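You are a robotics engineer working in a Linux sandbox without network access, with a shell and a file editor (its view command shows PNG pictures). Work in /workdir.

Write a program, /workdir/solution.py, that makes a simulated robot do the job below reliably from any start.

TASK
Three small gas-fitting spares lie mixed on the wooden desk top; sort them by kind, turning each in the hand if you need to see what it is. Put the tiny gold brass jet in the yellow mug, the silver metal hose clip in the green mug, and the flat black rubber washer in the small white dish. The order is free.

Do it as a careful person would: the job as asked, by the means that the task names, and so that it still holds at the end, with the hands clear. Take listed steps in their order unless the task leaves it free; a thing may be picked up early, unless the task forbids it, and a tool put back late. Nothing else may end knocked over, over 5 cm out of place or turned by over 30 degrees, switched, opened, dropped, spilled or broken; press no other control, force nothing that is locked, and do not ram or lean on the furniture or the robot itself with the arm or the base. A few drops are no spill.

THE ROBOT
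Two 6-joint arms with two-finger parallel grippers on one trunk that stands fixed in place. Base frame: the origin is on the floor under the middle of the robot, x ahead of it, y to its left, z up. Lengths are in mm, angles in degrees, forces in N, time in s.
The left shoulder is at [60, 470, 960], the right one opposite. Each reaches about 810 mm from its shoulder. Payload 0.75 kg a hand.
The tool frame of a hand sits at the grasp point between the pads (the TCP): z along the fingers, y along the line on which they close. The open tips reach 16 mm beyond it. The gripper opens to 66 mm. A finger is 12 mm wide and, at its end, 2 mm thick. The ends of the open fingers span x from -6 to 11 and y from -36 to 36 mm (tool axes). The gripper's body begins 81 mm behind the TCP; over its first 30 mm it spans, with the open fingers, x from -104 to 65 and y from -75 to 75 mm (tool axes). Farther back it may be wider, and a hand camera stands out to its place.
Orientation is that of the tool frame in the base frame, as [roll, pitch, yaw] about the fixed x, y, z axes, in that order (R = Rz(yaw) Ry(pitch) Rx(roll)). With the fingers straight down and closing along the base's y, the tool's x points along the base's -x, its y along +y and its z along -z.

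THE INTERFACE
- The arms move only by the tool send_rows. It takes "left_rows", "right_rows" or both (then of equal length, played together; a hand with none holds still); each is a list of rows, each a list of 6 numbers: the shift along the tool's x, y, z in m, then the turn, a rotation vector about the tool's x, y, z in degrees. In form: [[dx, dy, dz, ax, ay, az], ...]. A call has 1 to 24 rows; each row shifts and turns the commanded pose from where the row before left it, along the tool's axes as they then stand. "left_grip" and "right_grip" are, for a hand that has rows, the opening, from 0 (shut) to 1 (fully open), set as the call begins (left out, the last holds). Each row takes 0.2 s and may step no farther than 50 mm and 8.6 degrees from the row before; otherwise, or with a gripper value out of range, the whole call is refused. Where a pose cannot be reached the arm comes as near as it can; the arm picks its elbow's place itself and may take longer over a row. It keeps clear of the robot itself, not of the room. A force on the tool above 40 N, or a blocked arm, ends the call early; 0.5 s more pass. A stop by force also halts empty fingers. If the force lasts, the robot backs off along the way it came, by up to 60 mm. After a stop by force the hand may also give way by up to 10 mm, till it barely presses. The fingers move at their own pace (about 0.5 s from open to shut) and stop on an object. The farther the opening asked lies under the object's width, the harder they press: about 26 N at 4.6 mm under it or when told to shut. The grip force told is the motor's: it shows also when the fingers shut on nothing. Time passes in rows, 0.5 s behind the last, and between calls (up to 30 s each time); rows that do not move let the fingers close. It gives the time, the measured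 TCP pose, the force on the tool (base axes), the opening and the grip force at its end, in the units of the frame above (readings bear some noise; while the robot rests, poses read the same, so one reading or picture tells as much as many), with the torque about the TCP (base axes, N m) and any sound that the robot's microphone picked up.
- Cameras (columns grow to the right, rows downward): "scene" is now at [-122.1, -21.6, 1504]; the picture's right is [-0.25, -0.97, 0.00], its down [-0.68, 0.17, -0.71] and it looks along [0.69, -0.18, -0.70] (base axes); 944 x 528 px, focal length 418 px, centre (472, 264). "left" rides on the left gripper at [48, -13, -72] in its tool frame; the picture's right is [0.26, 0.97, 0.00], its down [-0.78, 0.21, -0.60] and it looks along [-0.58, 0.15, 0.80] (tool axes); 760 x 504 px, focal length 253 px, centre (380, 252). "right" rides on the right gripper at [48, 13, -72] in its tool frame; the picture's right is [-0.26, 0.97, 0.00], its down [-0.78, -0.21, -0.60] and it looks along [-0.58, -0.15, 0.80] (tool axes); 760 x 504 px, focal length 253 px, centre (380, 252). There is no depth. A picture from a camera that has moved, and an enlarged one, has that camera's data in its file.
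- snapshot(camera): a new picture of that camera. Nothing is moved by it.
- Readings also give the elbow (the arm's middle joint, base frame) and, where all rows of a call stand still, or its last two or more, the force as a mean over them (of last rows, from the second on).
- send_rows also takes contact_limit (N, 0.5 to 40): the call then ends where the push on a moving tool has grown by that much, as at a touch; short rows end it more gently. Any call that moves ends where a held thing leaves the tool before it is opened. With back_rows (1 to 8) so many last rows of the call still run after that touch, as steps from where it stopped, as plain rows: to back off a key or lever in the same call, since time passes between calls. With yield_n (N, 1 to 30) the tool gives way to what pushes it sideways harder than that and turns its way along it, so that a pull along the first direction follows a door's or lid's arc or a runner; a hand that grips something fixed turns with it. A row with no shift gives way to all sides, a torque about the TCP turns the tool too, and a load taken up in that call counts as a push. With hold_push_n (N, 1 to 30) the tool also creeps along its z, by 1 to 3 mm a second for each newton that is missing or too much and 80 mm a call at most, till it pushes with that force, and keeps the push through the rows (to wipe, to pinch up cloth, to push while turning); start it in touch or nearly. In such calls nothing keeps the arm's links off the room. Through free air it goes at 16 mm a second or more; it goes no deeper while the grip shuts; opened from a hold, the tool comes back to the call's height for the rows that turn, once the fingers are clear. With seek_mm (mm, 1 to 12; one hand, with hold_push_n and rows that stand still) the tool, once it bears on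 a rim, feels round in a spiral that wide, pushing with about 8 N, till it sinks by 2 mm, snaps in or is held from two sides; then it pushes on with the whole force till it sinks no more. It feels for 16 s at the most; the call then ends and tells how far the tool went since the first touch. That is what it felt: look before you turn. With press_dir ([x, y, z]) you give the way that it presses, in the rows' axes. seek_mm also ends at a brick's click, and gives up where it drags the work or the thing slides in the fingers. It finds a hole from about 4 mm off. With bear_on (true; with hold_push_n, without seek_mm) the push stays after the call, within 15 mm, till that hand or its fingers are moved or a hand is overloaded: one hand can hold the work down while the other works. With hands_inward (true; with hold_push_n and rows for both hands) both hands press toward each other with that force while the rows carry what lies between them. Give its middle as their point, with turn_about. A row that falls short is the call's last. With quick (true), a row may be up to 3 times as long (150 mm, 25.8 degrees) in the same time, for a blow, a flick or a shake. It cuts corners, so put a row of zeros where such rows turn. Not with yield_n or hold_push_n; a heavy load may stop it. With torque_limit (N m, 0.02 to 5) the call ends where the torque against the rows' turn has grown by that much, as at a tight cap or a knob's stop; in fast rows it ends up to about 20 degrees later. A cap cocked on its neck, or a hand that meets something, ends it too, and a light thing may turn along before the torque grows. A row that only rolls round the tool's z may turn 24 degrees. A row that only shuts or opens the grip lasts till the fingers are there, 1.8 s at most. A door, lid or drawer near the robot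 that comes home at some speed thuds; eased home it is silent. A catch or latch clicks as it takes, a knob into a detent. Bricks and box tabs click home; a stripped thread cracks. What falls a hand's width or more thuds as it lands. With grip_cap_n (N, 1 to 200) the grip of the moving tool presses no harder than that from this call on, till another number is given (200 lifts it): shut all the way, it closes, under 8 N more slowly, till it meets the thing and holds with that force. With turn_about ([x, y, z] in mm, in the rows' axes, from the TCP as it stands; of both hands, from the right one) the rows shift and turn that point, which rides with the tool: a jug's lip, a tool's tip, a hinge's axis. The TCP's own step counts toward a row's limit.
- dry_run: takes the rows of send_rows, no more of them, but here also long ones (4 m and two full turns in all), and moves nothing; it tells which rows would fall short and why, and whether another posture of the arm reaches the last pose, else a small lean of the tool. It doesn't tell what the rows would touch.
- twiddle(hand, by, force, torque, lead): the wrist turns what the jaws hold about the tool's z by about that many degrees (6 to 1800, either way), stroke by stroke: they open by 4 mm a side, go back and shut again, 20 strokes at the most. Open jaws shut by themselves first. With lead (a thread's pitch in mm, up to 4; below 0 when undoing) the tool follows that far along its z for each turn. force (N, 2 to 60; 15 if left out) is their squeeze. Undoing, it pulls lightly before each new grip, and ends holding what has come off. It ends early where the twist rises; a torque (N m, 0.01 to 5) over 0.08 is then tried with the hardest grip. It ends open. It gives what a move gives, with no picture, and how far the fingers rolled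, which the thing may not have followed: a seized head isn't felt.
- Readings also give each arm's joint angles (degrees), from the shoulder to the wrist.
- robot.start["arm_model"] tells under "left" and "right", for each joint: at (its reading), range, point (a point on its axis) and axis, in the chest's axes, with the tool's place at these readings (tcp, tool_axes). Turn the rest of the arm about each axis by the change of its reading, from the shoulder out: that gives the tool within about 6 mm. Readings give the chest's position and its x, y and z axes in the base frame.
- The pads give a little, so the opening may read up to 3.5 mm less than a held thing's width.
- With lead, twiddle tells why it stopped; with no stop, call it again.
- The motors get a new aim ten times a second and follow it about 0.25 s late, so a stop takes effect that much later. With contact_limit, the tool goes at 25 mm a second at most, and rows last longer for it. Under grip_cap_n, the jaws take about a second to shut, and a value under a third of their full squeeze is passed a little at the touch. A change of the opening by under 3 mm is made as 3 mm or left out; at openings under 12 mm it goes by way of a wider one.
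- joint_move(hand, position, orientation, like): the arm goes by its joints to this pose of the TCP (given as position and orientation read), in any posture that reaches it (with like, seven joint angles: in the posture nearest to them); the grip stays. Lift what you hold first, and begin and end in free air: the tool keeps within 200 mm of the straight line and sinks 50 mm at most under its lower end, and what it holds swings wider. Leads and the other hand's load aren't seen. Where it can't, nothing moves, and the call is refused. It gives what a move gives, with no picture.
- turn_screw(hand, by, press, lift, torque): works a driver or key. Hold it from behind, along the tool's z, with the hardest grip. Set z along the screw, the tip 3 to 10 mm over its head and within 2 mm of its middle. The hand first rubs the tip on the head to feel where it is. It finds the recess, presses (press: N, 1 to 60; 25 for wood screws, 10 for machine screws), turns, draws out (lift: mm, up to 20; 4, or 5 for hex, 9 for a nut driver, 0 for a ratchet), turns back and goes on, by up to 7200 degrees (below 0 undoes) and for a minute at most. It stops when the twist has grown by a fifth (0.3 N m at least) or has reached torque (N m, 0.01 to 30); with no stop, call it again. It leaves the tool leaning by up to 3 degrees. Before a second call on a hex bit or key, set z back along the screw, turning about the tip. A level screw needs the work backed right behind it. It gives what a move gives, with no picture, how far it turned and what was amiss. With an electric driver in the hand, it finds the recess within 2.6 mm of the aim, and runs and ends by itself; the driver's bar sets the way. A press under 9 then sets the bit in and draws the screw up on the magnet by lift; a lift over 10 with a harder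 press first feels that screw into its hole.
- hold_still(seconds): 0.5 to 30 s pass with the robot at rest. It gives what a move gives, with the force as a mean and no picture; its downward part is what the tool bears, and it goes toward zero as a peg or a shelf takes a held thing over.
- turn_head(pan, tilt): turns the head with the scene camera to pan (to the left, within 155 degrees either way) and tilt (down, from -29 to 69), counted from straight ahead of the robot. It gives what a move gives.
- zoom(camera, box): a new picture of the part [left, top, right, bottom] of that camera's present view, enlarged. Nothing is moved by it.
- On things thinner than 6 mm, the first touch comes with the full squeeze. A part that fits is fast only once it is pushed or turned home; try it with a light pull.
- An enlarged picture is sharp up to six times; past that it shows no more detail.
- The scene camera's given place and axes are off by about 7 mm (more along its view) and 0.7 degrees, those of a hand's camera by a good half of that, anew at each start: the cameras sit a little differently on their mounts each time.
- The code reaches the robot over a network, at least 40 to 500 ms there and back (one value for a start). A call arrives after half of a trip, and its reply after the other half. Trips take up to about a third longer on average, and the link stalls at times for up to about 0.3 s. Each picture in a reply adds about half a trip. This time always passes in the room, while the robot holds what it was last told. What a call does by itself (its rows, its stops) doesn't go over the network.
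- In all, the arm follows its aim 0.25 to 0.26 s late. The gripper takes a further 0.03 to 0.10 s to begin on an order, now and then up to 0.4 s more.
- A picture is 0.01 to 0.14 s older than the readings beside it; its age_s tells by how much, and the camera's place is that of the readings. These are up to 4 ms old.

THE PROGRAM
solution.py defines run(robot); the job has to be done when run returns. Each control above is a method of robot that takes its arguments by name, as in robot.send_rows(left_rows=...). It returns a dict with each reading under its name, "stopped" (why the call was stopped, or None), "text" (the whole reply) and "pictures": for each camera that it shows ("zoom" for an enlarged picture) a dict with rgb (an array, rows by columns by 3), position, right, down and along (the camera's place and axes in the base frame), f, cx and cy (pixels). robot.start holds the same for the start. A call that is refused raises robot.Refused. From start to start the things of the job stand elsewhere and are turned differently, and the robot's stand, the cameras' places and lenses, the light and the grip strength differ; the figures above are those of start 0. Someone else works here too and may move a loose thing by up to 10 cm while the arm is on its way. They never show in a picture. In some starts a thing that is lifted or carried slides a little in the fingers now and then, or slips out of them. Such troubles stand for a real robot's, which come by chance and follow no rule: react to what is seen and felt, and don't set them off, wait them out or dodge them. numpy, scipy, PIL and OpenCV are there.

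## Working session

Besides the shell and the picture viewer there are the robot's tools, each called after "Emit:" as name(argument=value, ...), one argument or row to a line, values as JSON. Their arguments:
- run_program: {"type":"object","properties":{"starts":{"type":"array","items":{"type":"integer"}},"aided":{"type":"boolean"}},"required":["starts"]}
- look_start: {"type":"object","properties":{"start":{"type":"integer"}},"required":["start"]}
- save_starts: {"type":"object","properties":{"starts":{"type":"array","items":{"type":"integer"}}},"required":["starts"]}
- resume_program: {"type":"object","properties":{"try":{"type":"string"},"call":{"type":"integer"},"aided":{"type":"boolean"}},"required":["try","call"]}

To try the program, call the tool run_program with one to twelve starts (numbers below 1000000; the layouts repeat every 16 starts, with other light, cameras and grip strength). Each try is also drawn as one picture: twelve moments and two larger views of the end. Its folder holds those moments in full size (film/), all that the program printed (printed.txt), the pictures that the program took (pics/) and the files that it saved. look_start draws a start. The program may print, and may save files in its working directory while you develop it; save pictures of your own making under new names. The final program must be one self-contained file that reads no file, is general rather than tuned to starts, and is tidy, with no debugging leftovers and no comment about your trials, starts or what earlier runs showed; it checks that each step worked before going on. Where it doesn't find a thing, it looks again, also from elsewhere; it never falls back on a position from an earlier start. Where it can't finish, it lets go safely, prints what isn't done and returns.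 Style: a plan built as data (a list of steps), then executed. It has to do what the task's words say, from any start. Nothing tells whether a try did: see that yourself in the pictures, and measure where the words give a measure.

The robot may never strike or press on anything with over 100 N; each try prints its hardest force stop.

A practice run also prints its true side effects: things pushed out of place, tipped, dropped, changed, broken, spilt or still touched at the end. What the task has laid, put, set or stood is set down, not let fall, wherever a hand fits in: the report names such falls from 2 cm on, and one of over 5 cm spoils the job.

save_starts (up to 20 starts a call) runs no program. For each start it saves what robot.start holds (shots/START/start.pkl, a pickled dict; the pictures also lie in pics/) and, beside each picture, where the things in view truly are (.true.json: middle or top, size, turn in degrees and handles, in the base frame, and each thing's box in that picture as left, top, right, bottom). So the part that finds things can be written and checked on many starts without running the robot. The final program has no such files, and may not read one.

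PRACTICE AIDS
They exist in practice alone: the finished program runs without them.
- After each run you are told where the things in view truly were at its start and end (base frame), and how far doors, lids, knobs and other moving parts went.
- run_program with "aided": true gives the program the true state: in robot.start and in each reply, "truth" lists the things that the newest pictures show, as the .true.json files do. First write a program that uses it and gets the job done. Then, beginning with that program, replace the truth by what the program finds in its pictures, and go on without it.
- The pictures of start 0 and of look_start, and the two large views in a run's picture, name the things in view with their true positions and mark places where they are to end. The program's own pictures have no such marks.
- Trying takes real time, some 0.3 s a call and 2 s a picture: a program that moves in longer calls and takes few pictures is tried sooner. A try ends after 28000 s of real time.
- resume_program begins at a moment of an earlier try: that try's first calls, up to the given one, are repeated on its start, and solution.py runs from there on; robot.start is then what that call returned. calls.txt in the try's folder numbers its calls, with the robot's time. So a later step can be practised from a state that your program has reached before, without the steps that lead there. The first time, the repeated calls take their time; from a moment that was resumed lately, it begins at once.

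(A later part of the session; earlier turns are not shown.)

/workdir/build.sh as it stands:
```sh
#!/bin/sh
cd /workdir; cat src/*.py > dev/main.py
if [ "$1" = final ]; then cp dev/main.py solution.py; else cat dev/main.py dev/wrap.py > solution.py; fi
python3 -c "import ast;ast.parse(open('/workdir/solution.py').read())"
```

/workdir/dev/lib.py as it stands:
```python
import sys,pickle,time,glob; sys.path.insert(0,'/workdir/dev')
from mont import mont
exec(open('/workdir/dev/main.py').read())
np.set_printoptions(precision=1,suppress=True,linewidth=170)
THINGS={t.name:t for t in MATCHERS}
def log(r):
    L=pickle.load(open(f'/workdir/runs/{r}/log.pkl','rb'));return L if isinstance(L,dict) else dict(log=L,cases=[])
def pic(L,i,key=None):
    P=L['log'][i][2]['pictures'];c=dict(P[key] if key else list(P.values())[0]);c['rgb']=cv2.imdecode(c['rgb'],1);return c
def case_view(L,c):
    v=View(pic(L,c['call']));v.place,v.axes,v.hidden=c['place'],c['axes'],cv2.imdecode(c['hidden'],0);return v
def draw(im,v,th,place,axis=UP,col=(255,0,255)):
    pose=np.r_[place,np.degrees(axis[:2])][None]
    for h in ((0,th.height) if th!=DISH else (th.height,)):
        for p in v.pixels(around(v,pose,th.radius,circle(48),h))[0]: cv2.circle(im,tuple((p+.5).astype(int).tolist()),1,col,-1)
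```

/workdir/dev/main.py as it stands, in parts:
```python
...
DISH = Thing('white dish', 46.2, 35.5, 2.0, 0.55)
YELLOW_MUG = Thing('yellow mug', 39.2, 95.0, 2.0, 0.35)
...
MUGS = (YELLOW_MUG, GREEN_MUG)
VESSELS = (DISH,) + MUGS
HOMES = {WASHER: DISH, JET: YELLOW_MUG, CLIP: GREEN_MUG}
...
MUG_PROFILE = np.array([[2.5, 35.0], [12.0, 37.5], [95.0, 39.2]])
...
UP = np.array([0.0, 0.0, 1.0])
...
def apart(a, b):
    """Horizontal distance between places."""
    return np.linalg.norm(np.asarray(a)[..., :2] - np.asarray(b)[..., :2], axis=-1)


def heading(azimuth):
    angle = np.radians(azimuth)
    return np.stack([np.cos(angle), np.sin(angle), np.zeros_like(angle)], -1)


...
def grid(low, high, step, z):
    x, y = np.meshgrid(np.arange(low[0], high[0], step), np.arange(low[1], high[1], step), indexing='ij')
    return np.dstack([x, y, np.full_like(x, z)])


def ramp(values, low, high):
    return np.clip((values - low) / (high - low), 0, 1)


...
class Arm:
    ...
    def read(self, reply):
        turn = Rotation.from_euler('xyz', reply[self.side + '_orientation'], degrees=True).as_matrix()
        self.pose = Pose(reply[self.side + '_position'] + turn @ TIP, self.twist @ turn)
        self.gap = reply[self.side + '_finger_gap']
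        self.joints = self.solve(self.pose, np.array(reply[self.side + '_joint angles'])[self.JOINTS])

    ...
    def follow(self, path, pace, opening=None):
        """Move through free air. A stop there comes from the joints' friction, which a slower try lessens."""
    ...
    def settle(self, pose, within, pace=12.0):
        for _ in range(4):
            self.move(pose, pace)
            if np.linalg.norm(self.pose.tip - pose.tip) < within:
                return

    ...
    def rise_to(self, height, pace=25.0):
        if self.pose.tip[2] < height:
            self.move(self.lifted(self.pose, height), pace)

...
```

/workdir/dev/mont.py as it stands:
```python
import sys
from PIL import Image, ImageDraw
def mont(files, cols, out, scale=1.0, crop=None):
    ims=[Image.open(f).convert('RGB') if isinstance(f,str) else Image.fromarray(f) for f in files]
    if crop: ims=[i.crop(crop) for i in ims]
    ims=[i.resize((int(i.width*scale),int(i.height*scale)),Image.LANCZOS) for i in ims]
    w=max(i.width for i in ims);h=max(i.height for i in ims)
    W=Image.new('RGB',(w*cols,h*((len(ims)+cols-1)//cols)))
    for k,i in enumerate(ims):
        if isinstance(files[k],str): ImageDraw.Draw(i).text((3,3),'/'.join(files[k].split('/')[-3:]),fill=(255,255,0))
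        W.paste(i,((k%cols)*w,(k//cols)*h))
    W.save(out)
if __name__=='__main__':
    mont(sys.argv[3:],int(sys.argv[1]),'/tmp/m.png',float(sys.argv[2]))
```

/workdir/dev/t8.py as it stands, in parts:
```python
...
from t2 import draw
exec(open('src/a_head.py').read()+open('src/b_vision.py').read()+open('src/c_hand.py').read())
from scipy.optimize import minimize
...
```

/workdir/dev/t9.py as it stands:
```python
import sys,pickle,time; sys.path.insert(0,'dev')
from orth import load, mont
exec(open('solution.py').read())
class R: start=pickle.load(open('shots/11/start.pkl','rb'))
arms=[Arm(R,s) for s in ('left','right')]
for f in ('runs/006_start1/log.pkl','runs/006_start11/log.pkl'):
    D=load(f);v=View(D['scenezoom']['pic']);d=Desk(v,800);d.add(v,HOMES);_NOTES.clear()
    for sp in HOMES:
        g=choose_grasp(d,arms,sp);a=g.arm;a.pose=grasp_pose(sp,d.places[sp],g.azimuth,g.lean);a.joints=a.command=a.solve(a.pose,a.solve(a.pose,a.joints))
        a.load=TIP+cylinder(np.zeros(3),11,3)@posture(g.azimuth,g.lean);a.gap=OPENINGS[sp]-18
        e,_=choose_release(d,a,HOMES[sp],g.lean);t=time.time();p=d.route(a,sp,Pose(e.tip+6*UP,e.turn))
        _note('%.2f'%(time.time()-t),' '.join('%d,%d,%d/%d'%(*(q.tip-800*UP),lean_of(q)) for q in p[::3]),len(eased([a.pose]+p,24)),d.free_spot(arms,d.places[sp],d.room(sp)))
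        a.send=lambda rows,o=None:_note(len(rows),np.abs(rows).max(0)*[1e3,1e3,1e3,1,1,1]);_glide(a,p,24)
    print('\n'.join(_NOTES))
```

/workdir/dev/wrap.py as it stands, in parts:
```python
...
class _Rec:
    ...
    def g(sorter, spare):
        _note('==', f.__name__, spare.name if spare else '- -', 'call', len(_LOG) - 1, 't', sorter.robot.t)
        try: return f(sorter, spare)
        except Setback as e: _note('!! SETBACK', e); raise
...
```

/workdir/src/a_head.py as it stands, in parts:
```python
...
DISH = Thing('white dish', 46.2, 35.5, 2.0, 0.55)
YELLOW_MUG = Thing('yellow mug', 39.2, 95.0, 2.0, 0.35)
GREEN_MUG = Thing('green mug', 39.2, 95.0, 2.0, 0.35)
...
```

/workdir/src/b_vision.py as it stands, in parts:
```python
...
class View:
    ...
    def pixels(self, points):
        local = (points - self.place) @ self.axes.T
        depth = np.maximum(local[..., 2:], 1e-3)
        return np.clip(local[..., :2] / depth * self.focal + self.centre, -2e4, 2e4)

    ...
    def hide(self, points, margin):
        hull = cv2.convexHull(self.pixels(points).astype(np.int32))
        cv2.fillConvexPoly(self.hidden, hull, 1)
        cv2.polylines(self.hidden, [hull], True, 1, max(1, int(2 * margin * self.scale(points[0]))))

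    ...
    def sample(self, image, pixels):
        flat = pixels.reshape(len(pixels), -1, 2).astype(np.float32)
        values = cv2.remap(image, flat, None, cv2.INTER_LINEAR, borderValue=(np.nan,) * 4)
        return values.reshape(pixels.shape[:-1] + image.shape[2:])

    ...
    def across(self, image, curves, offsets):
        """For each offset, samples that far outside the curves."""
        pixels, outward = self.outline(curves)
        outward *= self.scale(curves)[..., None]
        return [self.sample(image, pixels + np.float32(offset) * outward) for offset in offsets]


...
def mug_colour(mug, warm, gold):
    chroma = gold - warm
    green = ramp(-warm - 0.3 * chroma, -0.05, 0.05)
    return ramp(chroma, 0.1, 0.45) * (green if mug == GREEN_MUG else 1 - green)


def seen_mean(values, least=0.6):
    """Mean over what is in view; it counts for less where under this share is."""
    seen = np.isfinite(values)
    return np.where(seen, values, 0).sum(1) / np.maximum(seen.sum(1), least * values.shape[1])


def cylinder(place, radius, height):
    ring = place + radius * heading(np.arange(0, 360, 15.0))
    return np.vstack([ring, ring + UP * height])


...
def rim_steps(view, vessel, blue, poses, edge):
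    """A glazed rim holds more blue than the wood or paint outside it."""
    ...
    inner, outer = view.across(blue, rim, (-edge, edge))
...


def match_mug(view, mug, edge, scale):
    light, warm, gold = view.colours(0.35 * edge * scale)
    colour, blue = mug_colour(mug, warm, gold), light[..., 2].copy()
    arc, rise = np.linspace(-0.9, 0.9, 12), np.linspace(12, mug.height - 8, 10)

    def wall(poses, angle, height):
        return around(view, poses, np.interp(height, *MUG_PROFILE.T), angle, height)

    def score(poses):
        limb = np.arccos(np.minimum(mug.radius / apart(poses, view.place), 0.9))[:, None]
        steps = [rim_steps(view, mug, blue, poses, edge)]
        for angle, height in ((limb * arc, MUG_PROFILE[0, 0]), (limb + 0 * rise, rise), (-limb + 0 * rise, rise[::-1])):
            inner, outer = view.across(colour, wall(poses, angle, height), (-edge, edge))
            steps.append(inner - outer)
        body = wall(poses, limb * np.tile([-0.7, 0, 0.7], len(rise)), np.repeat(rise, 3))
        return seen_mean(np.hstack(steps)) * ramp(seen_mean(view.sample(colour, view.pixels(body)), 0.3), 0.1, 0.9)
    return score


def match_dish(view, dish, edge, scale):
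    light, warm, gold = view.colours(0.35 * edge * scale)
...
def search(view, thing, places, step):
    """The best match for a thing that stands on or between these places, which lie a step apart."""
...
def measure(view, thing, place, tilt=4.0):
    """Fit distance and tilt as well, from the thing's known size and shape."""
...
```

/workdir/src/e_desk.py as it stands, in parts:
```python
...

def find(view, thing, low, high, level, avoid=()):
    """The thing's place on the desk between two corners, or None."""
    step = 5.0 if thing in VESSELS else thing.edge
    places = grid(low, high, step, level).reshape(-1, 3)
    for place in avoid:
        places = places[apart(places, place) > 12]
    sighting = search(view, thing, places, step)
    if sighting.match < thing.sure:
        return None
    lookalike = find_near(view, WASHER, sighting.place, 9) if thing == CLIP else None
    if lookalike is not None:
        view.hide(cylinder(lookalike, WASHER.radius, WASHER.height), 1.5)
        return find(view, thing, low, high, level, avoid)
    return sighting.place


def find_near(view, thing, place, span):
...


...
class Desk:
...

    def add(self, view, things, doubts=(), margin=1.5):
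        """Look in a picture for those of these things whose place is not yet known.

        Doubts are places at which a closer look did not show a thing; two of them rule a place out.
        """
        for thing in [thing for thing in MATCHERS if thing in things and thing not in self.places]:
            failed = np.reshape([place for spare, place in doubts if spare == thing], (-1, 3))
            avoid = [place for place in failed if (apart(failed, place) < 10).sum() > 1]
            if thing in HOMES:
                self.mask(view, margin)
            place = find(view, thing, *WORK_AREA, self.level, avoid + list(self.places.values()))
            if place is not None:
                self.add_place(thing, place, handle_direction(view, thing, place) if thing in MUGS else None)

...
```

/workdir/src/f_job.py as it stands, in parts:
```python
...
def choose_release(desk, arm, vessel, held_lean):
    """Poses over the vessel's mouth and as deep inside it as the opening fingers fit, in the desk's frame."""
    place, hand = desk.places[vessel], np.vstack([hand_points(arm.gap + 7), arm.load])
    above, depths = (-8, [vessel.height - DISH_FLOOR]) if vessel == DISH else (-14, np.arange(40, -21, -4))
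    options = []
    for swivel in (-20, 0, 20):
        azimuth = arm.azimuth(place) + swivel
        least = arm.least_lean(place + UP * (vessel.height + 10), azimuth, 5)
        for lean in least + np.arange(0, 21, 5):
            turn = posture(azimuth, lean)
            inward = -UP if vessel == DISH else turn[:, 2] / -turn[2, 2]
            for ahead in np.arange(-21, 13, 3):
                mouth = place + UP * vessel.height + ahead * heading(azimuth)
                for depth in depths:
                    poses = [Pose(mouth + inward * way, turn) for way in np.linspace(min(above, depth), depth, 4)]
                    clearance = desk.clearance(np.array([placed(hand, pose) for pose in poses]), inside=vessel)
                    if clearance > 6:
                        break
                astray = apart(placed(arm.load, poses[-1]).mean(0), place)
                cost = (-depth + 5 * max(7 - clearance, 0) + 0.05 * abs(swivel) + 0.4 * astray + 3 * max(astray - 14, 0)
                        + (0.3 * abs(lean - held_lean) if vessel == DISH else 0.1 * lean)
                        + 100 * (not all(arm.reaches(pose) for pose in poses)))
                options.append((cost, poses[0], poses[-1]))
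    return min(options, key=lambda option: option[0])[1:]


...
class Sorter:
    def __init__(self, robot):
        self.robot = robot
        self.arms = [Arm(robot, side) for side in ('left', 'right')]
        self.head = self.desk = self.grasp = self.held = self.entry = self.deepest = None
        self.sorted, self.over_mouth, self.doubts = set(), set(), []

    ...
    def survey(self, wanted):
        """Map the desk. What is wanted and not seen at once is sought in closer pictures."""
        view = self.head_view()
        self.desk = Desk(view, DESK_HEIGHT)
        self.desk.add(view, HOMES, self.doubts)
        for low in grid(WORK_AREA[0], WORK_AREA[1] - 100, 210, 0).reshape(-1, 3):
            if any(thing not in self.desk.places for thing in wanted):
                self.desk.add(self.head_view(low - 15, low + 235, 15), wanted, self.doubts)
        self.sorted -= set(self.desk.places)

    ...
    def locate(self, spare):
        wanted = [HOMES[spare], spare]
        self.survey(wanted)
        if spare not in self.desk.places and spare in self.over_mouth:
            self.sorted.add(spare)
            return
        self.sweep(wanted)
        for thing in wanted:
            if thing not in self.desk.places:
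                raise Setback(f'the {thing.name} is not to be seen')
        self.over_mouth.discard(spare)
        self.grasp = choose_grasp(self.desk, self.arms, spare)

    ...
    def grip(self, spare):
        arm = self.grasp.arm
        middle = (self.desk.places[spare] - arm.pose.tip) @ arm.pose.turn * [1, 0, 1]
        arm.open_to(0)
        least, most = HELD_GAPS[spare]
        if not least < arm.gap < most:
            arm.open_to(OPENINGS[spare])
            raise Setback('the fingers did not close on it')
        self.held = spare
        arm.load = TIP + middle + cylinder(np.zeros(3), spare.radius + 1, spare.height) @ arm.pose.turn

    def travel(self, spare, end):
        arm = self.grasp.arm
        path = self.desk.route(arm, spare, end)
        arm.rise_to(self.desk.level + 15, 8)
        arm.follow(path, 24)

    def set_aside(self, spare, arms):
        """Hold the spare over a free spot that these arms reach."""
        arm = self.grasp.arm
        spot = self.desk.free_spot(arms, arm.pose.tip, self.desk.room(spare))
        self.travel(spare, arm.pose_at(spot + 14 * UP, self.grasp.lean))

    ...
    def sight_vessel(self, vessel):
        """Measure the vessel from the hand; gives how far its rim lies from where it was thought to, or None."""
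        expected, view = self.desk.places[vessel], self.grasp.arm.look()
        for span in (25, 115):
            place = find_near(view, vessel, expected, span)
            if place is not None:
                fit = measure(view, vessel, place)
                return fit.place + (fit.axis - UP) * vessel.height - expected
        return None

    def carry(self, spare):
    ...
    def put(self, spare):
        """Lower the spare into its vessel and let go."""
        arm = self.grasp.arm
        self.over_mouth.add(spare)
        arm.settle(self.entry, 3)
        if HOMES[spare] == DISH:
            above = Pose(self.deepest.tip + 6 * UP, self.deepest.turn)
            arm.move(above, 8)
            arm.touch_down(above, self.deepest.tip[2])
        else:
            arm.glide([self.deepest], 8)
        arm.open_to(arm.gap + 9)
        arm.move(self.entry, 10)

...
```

```bash
cd /workdir && python3 - <<'EOF'
import re
def sub(p,a,b,n=1):
    s=open(p).read();assert s.count(a)>=1,(p,a);open(p,'w').write(s.replace(a,b))
p='src/b_vision.py';s=open(p).read()
s=re.sub(r'    edges = .*\* wall\n','    edges = ramp(np.nan_to_num(np.abs(np.gradient(light[..., 1], axis=1))) * scale, 0.04, 0.12) * wall\n',s)
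open(p,'w').write(s)
p='src/e_desk.py'
sub(p,'''def find(view, thing, low, high, level, avoid=()):
    """The thing's place on the desk between two corners, or None."""''','''def find(view, thing, low, high, level, avoid=(), caution=0.0):
    """The thing's place on the desk between two corners, or None. Caution asks for a better match."""''')
sub(p,"    if sighting.match < thing.sure:","    if sighting.match < thing.sure + caution:")
sub(p,"return find(view, thing, low, high, level, avoid)","return find(view, thing, low, high, level, avoid, caution)")
sub(p,"def add(self, view, things, doubts=(), margin=1.5):","def add(self, view, things, doubts=(), margin=1.5, caution=0.0):")
sub(p,"avoid + list(self.places.values()))","avoid + list(self.places.values()), caution)")
p='src/f_job.py'
sub(p,"self.desk.add(view, HOMES, self.doubts)","self.desk.add(view, HOMES, self.doubts, caution=0.1)")
sub(p,'''        for span in (25, 115):
            place = find_near(view, vessel, expected, span)
            if place is not None:
                fit = measure(view, vessel, place)
                return fit.place + (fit.axis - UP) * vessel.height - expected
        return None
''','''        places = grid(expected - 115, expected + 115, 5, expected[2]).reshape(-1, 3)
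        fit = measure(view, vessel, search(view, vessel, places, 5).place)
        return fit.place + (fit.axis - UP) * vessel.height - expected if fit.match > 0.8 * vessel.sure else None
''')
sub(p,"azimuth, 5)\n","azimuth, 5 if vessel == DISH else 20)\n")
sub(p,'''        self.over_mouth.discard(spare)
        self.grasp =''','''        self.grasp =''')
sub(p,'''        self.held = spare
''','''        self.held = spare
        self.last_held.pop(spare, None)
''')
sub(p,"self.sorted, self.over_mouth, self.doubts = set(), set(), []","self.sorted, self.over_mouth, self.doubts = set(), set(), []")
sub(p,"        self.last_held.pop(spare, None)\n","        self.over_mouth.discard(spare)\n")
sub(p,'''        arm.rise_to(self.desk.level + 15, 8)
        arm.follow(path, 24)
''','''        try:
            arm.rise_to(self.desk.level + 15, 8)
            arm.follow(path, 24)
        finally:
            self.over_mouth.discard(spare)
            if apart(arm.pose.tip, self.desk.places[HOMES[spare]]) < HOMES[spare].radius + 10:
                self.over_mouth.add(spare)
''')
sub(p,'''        self.over_mouth.add(spare)
        arm.settle(self.entry, 3)''','''        arm.settle(self.entry, 3)''')
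EOF
./build.sh; cd dev; cat > h4.py <<'EOF'
# harness: sight_vessel on logged pictures, with the vessel blanked for false matches
from lib import *
import warnings;warnings.simplefilter('ignore')
for r in sys.argv[1:]:
    L=log(r);seen=set()
    for c in L['cases']:
        n,k,rep=L['log'][c['call']];th=THINGS[c['thing']]
        if n!='snapshot' or k['camera']=='scene' or th not in VESSELS or c['call'] in seen or c['high'][0]-c['low'][0]>300: continue
        seen.add(c['call']);v=case_view(L,c);e=(c['low']+c['high'])/2
        P=grid(e-115,e+115,5,e[2]).reshape(-1,3);fit=measure(v,th,search(v,th,P,5).place)
        f=measure(v,th,search(v,th,P[apart(P,fit.place)>30],5).place)
        v.hide(np.vstack([cylinder(fit.place,th.radius+3,th.height)]),2);g=measure(v,th,search(v,th,P,5).place)
        print(r,c['call'],th.name[:5],'fit %.2f'%fit.match,'d %.1f'%apart(fit.place,c['found']),'| off %.2f at %.0f'%(f.match,apart(f.place,fit.place)),'| blank %.2f at %.0f'%(g.match,apart(g.place,fit.place)))
EOF
python3 h4.py 010_start{0,9} 012_start{1,2,6,9}
```

```text
010_start0 69 yello fit 0.82 d 2.3 | off 0.82 at 0 | blank -0.00 at 150
010_start0 73 yello fit 0.54 d 3.6 | off 0.55 at 0 | blank 0.01 at 121
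010_start0 105 green fit 0.45 d 2.8 | off 0.23 at 66 | blank 0.26 at 175
010_start0 108 green fit 0.32 d 2.5 | off 0.30 at 55 | blank 0.00 at 135
010_start0 181 green fit 0.48 d 1.6 | off 0.29 at 64 | blank 0.21 at 205
010_start0 184 green fit 0.36 d 1.8 | off 0.12 at 40 | blank 0.00 at 130
010_start0 266 white fit 0.95 d 0.3 | off 0.28 at 25 | blank 0.26 at 105
010_start0 277 white fit 0.69 d 1.7 | off 0.60 at 138 | blank 0.60 at 138
010_start9 40 white fit 0.96 d 0.2 | off 0.19 at 59 | blank 0.24 at 104
010_start9 48 white fit 0.51 d 8.3 | off 0.34 at 109 | blank 0.27 at 103
010_start9 80 green fit 0.55 d 3.9 | off 0.20 at 68 | blank 0.00 at 142
010_start9 83 green fit 0.54 d 1.8 | off 0.17 at 66 | blank 0.00 at 130
010_start9 160 yello fit 0.70 d 3.0 | off 0.70 at 0 | blank 0.01 at 120
010_start9 165 yello fit 0.49 d 4.1 | off 0.50 at 1 | blank 0.00 at 106
012_start1 30 white fit 0.95 d 0.6 | off 0.34 at 128 | blank 0.34 at 128
012_start1 70 yello fit 0.83 d 2.1 | off 0.83 at 0 | blank 0.01 at 169
012_start1 103 green fit 0.38 d 5.0 | off 0.27 at 71 | blank 0.21 at 60
012_start1 108 green fit 0.40 d 8.2 | off 0.27 at 67 | blank 0.21 at 71
012_start1 113 green fit 0.41 d 8.6 | off 0.29 at 66 | blank 0.18 at 62
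012_start1 118 green fit 0.38 d 4.6 | off 0.28 at 70 | blank 0.22 at 73
012_start1 158 green fit 0.40 d 4.2 | off 0.36 at 66 | blank 0.19 at 64
012_start2 32 white fit 0.84 d 1.3 | off 0.19 at 36 | blank 0.18 at 123
012_start2 69 yello fit 0.77 d 4.2 | off 0.77 at 0 | blank 0.37 at 114
012_start2 104 green fit 0.56 d 3.4 | off 0.19 at 66 | blank 0.00 at 147
012_start6 38 white fit 0.97 d 1.1 | off 0.27 at 43 | blank 0.30 at 170
012_start6 90 yello fit 0.78 d 18.8 | off 0.76 at 1 | blank 0.23 at 91
012_start6 126 green fit 0.62 d 3.5 | off 0.62 at 0 | blank 0.15 at 85
012_start9 42 white fit 0.95 d 1.2 | off 0.36 at 107 | blank 0.34 at 107
012_start9 112 green fit 0.50 d 2.1 | off 0.22 at 47 | blank 0.00 at 139
012_start9 153 yello fit 0.57 d 1.9 | off 0.46 at 70 | blank 0.00 at 123
```

```bash
cd /workdir/dev && cat > h4.py <<'EOF'
# harness: sight_vessel on logged pictures, with the vessel blanked for false matches
from lib import *
import warnings;warnings.simplefilter('ignore')
from multiprocessing import Pool
def job(r):
    L=log(r);seen=set();out=[]
    for c in L['cases']:
        n,k,rep=L['log'][c['call']];th=THINGS[c['thing']]
        if n!='snapshot' or k['camera']=='scene' or th not in MUGS or c['call'] in seen or c['high'][0]-c['low'][0]>300: continue
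        seen.add(c['call']);v=case_view(L,c);e=(c['low']+c['high'])/2
        if apart(v.place,c['found'])<60: continue
        P=grid(e-115,e+115,5,e[2]).reshape(-1,3);fit=measure(v,th,search(v,th,P[apart(P,e)<25],5).place);w=measure(v,th,search(v,th,P,5).place)
        F=[measure(v,th,search(v,th,P[apart(P,fit.place+d*heading(a))<25],5).place) for d,a in [(70,a) for a in range(0,360,60)]+[(45,a) for a in range(30,360,90)]]
        f=max([f for f in F if apart(f.place,fit.place)>12],key=lambda f:f.match)
        top=lambda f:f.place+f.axis*95
        out.append('%s %d %s near %.2f wide %.2f (%.1f) | off %.2f at %.0f | rim %s'%(r,c['call'],th.name[:5],fit.match,w.match,np.linalg.norm(top(w)-top(fit)),f.match,apart(f.place,fit.place),top(fit)))
    return out
if __name__=='__main__': print('\n'.join(sum(Pool(2).map(job,sys.argv[1:]),[])))
EOF
python3 h4.py 010_start{0,9} 012_start{1,2,6,9} > /tmp/a.txt; cat /tmp/a.txt
cd /workdir; cp src/b_vision.py /tmp/b_old.py; python3 - <<'EOF'
p='src/b_vision.py';s=open(p).read()
a=s.index("        steps = [rim_steps(view, mug, blue, poses, edge)]");b=s.index("    return score\n\n\ndef match_dish")
s=s[:a]+'''        steps = []
        for angle, height in ((limb * arc, MUG_PROFILE[0, 0]), (limb + 0 * rise, rise), (-limb + 0 * rise, rise[::-1])):
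            inner, outer = view.across(colour, wall(poses, angle, height), (-edge, edge))
            steps.append(np.tanh((inner - outer) / 0.5))
        outline = np.prod(np.maximum([seen_mean(rim_steps(view, mug, blue, poses, edge)), seen_mean(np.hstack(steps), 0.5)], 0), 0)
        body = wall(poses, limb * np.tile([-0.7, 0, 0.7], len(rise)), np.repeat(rise, 3))
        return np.sqrt(outline) * ramp(seen_mean(view.sample(colour, view.pixels(body)), 0.3), 0.1, 0.7)
'''+s[b:]
open(p,'w').write(s)
EOF
./build.sh; cd dev; python3 h4.py 010_start{0,9} 012_start{1,2,6,9}
```

```text
010_start0 69 yello near 0.82 wide 0.82 (0.0) | off 0.26 at 30 | rim [594.7 -46.5 895.1]
010_start0 73 yello near 0.55 wide 0.54 (0.0) | off 0.48 at 27 | rim [595.4 -47.6 891.3]
010_start0 105 green near 0.45 wide 0.45 (0.1) | off 0.26 at 65 | rim [ 569.2 -178.6  896.9]
010_start0 181 green near 0.48 wide 0.48 (0.0) | off 0.29 at 64 | rim [ 568.6 -178.7  895.8]
010_start9 80 green near 0.54 wide 0.55 (4.1) | off 0.22 at 68 | rim [ 580.6 -150.2  892.4]
010_start9 160 yello near 0.71 wide 0.70 (0.3) | off 0.59 at 72 | rim [591.8 -38.  892.7]
010_start9 165 yello near 0.49 wide 0.49 (0.1) | off 0.40 at 75 | rim [592.1 -39.4 891.5]
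012_start1 70 yello near 0.83 wide 0.83 (0.0) | off 0.35 at 66 | rim [594.7 -42.5 896.5]
012_start1 103 green near 0.38 wide 0.38 (0.0) | off 0.29 at 69 | rim [ 514.5 -157.   895.9]
012_start1 108 green near 0.40 wide 0.40 (0.0) | off 0.28 at 66 | rim [ 514.2 -157.9  897. ]
012_start1 113 green near 0.41 wide 0.41 (0.0) | off 0.28 at 66 | rim [ 514.2 -157.7  897. ]
012_start1 118 green near 0.38 wide 0.38 (0.1) | off 0.28 at 70 | rim [ 514.6 -156.4  896. ]
012_start1 158 green near 0.40 wide 0.40 (0.0) | off 0.36 at 66 | rim [ 515.  -157.5  896.5]
012_start2 69 yello near 0.77 wide 0.77 (0.1) | off 0.34 at 63 | rim [592.  -40.6 894.3]
012_start2 104 green near 0.56 wide 0.56 (0.1) | off 0.19 at 67 | rim [ 580.2 -150.7  895. ]
012_start6 90 yello near 0.78 wide 0.78 (0.0) | off 0.33 at 35 | rim [590.1 -30.4 905.9]
012_start6 126 green near 0.62 wide 0.62 (0.0) | off 0.24 at 56 | rim [ 596.1 -157.6  898.3]
012_start9 112 green near 0.50 wide 0.50 (0.0) | off 0.22 at 47 | rim [ 580.4 -150.3  895.8]
012_start9 153 yello near 0.57 wide 0.57 (0.0) | off 0.49 at 61 | rim [588.3 -38.4 893.6]
010_start0 69 yello near 0.83 wide 0.83 (0.0) | off 0.52 at 19 | rim [594.8 -46.4 895. ]
010_start0 73 yello near 0.59 wide 0.60 (0.1) | off 0.43 at 46 | rim [595.4 -47.5 891.2]
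010_start0 105 green near 0.66 wide 0.67 (0.1) | off 0.23 at 63 | rim [ 569.5 -178.8  896. ]
010_start0 181 green near 0.70 wide 0.70 (0.0) | off 0.31 at 54 | rim [ 569.3 -179.   895.5]
010_start9 80 green near 0.70 wide 0.70 (0.0) | off 0.27 at 17 | rim [ 579.3 -150.1  898.4]
010_start9 160 yello near 0.78 wide 0.75 (0.3) | off 0.48 at 14 | rim [591.9 -37.8 892.5]
010_start9 165 yello near 0.53 wide 0.53 (0.0) | off 0.37 at 63 | rim [592.5 -39.1 890.4]
012_start1 70 yello near 0.84 wide 0.84 (0.0) | off 0.38 at 57 | rim [594.7 -42.5 896.5]
012_start1 103 green near 0.60 wide 0.60 (0.3) | off 0.32 at 67 | rim [ 514.  -157.9  896.8]
012_start1 108 green near 0.59 wide 0.59 (0.0) | off 0.31 at 64 | rim [ 514.  -157.7  896.7]
012_start1 113 green near 0.60 wide 0.60 (0.0) | off 0.33 at 65 | rim [ 514.  -157.7  896.9]
012_start1 118 green near 0.59 wide 0.59 (0.0) | off 0.29 at 66 | rim [ 513.9 -157.8  897.2]
012_start1 158 green near 0.62 wide 0.62 (0.1) | off 0.35 at 63 | rim [ 514.6 -158.1  897.1]
012_start2 69 yello near 0.77 wide 0.77 (0.0) | off 0.50 at 21 | rim [592.1 -40.5 894.7]
012_start2 104 green near 0.78 wide 0.79 (0.3) | off 0.23 at 64 | rim [ 580.5 -150.1  894. ]
012_start6 90 yello near 0.79 wide 0.79 (0.1) | off 0.15 at 93 | rim [590.1 -30.4 906. ]
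012_start6 126 green near 0.74 wide 0.74 (0.0) | off 0.23 at 58 | rim [ 595.7 -157.9  898.5]
012_start9 112 green near 0.71 wide 0.72 (0.0) | off 0.20 at 63 | rim [ 580.3 -150.5  895.8]
012_start9 153 yello near 0.59 wide 0.59 (0.0) | off 0.26 at 65 | rim [588.  -38.4 893.9]
```

```bash
cd /workdir/dev && python3 - <<'EOF'
from lib import *
import warnings;warnings.simplefilter('ignore')
ims=[]
for r,i in (('012_start9',153),('010_start9',160)):
    L=log(r);c=[c for c in L['cases'] if c['call']==i][0];v=case_view(L,c);th=YELLOW_MUG;e=(c['low']+c['high'])/2
    P=grid(e-115,e+115,5,e[2]).reshape(-1,3);s=search(v,th,P,5);f=measure(v,th,s.place);g=measure(v,th,c['found']);print(s,f,g,c['found'])
    im=v.rgb.astype(np.uint8).copy();draw(im,v,th,f.place,f.axis);draw(im,v,th,g.place,g.axis,(0,255,255))
    ims.append(im[:330,180:620])
mont(ims,2,'/tmp/m.png',1.8)
EOF
```

```text
Sighting(place=array([586.9, -37.9, 800. ]), axis=array([0., 0., 1.]), match=0.6497273046406064) Sighting(place=array([589. , -37.1, 798.9]), axis=array([-0., -0.,  1.]), match=0.5914412766097483) Sighting(place=array([589. , -37.1, 798.8]), axis=array([-0., -0.,  1.]), match=0.5925663867526394) [587.5 -37.8 800. ]
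Sighting(place=array([587. , -37.6, 800.4]), axis=array([0., 0., 1.]), match=0.6630424446751646) Sighting(place=array([588.8, -34.3, 797.8]), axis=array([ 0., -0.,  1.]), match=0.7488873031145749) Sighting(place=array([588.2, -34.8, 797.8]), axis=array([ 0., -0.,  1.]), match=0.7503235666841555) [587.1 -37.6 800.4]
```

View /tmp/m.png

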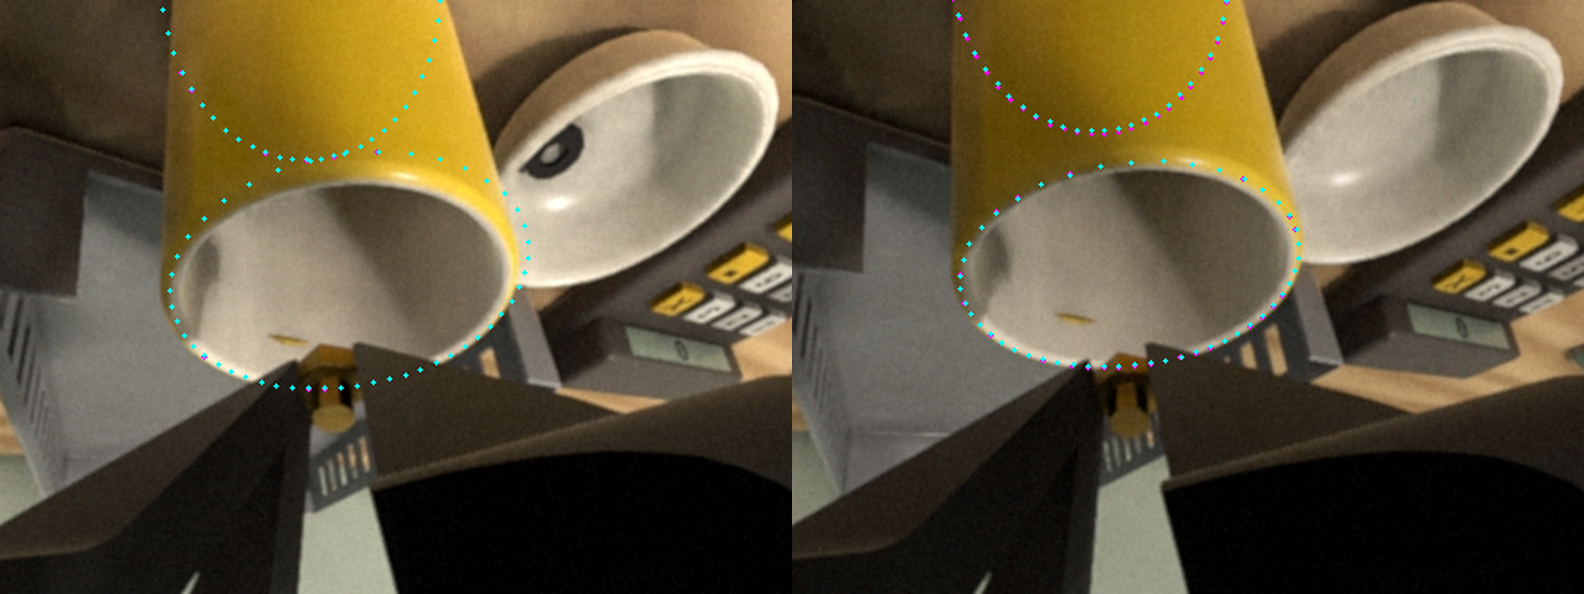

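```bash
cd /workdir && python3 - <<'EOF'
p='src/b_vision.py';s=open(p).read()
s=s.replace("colour, blue = mug_colour(mug, warm, gold), light[..., 2].copy()","colour, blue = mug_colour(mug, warm, gold), np.logaddexp(light[..., 2], 3.5)")
open(p,'w').write(s)
EOF
./build.sh; cd dev; python3 h4.py 010_start{0,9} 012_start{1,2,6,9}; cat > h5.py <<'EOF'
# harness: mugs in head pictures
from lib import *
import warnings;warnings.simplefilter('ignore')
for r in sys.argv[1:]:
    L=log(r);seen=set();out=[]
    for c in L['cases']:
        n,k,rep=L['log'][c['call']];th=THINGS[c['thing']]
        key=(c['thing'],round(c['match'],1))
        if k['camera']!='scene' or th not in MUGS or key in seen: continue
        seen.add(key);v=case_view(L,c);s=search(v,th,grid(c['low'],c['high']+.1,5,c['low'][2]).reshape(-1,3),5)
        T=[t for t in L['log'][0][2].get('truth',[])+rep.get('truth',[]) if t['name']=='mug'];B=[np.array(t['centre'])-19*heading(t.get('yaw',t.get('turn'))) for t in T]
        out.append('%s %.2f>%.2f (%.0f)'%(th.name[0],c['match'],s.match,min([apart(b,s.place) for b in B]+[999])))
    print(r,' | '.join(out))
EOF
python3 h5.py 010_start{0,9} 012_start{1,2,6,9}
```

```text
010_start0 69 yello near 0.79 wide 0.79 (0.1) | off 0.48 at 20 | rim [594.8 -46.5 895. ]
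010_start0 73 yello near 0.52 wide 0.52 (0.1) | off 0.35 at 31 | rim [595.5 -47.4 891.2]
010_start0 105 green near 0.62 wide 0.62 (0.0) | off 0.18 at 59 | rim [ 569.5 -178.8  896.2]
010_start0 181 green near 0.66 wide 0.66 (0.1) | off 0.25 at 62 | rim [ 569.2 -179.1  895.7]
010_start9 80 green near 0.68 wide 0.68 (0.8) | off 0.21 at 60 | rim [ 579.8 -150.7  897.3]
010_start9 160 yello near 0.74 wide 0.73 (0.3) | off 0.46 at 14 | rim [591.7 -37.9 892.9]
010_start9 165 yello near 0.51 wide 0.50 (0.1) | off 0.32 at 70 | rim [592.  -39.  891.8]
012_start1 70 yello near 0.79 wide 0.79 (0.0) | off 0.34 at 55 | rim [594.6 -42.6 896.5]
012_start1 103 green near 0.56 wide 0.56 (0.0) | off 0.28 at 68 | rim [ 514.  -157.8  896.9]
012_start1 108 green near 0.56 wide 0.56 (0.0) | off 0.28 at 64 | rim [ 514.  -157.7  896.8]
012_start1 113 green near 0.57 wide 0.57 (0.0) | off 0.28 at 68 | rim [ 514.  -157.6  896.9]
012_start1 118 green near 0.55 wide 0.56 (0.1) | off 0.29 at 68 | rim [ 514.  -157.8  897.2]
012_start1 158 green near 0.59 wide 0.59 (0.0) | off 0.32 at 63 | rim [ 514.6 -158.1  897.1]
012_start2 69 yello near 0.71 wide 0.71 (0.1) | off 0.49 at 18 | rim [592.1 -40.6 894.8]
012_start2 104 green near 0.75 wide 0.74 (0.0) | off 0.28 at 20 | rim [ 580.4 -150.2  894. ]
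012_start6 90 yello near 0.76 wide 0.76 (0.0) | off 0.16 at 34 | rim [590.7 -30.3 905.9]
012_start6 126 green near 0.71 wide 0.71 (0.2) | off 0.20 at 62 | rim [ 595.8 -157.7  898.5]
012_start9 112 green near 0.69 wide 0.69 (0.0) | off 0.17 at 62 | rim [ 580.3 -150.6  895.9]
012_start9 153 yello near 0.67 wide 0.69 (0.7) | off 0.25 at 68 | rim [592.  -37.7 892.5]
010_start0 y 0.90>0.88 (3) | g 0.79>0.78 (5) | y 0.04>0.05 (12) | y 0.45>0.57 (3) | g 0.01>0.01 (69) | g 0.14>0.19 (6) | y 0.68>0.76 (2) | g 0.50>0.59 (6) | y 0.41>0.52 (4)
010_start9 y 0.86>0.86 (10) | g 0.86>0.85 (11) | y 0.53>0.57 (10) | g 0.01>0.01 (30) | y 0.04>0.04 (250)
012_start1 y 0.89>0.87 (4) | g 0.83>0.82 (3) | y 0.47>0.56 (3) | g 0.02>0.02 (18) | y 0.08>0.09 (6) | g 0.09>0.10 (5) | y 0.27>0.34 (5) | y 0.04>0.04 (248) | g 0.24>0.21 (2)
012_start2 y 0.90>0.87 (22) | g 0.89>0.86 (24) | y 0.58>0.72 (1) | g 0.04>0.04 (2) | g 0.77>0.79 (1)
012_start6 y 0.85>0.85 (3) | g 0.86>0.85 (4) | y 0.85>0.85 (5) | y 0.46>0.62 (4) | g 0.15>0.18 (3)
012_start9 y 0.86>0.86 (10) | g 0.86>0.85 (11) | y 0.55>0.55 (1) | y 0.85>0.85 (3) | g 0.06>0.08 (1) | y 0.04>0.04 (248) | g 0.01>0.00 (260)
```

```bash
cd /workdir && python3 - <<'EOF'
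def sub(p,a,b,n=1):
    s=open(p).read();assert s.count(a)>=1,(p,a);open(p,'w').write(s.replace(a,b))
p='src/f_job.py'
sub(p,'''        places = grid(expected - 115, expected + 115, 5, expected[2]).reshape(-1, 3)
        fit = measure(view, vessel, search(view, vessel, places, 5).place)
        return fit.place + (fit.axis - UP) * vessel.height - expected if fit.match > 0.8 * vessel.sure else None
''','''        place = find(view, vessel, expected - 115, expected + 115, expected[2], caution=-0.25)
        fit = None if place is None else measure(view, vessel, place)
        if fit is None or fit.match < vessel.sure:
            return None
        return fit.place + (fit.axis - UP) * vessel.height - expected
''')
sub('src/a_head.py',"95.0, 2.0, 0.35)","95.0, 2.0, 0.42)")
EOF
./build.sh; python3 dev/t9.py 2>&1 | tail -5
```

```text
20 [18.5  5.4 28.4  1.9  2.8  3. ]
  GRASP right swivel -15 lean 30 clear 17.7 handles [0, -5]
  RELEASE lean 27 entry [-11.6  -6.2 109. ] deep [ 1.9  1.  79. ]
0.04 560,-42,48/29 565,-55,48/29 571,-67,48/29 576,-79,48/29 582,-92,60/28 591,-111,108/28 600,-130,108/27 609,-150,108/27 619,-169,115/26 16 [483.  -2. 800.]
17 [24.5 21.9 27.2  0.9  2.8  0.5]
```

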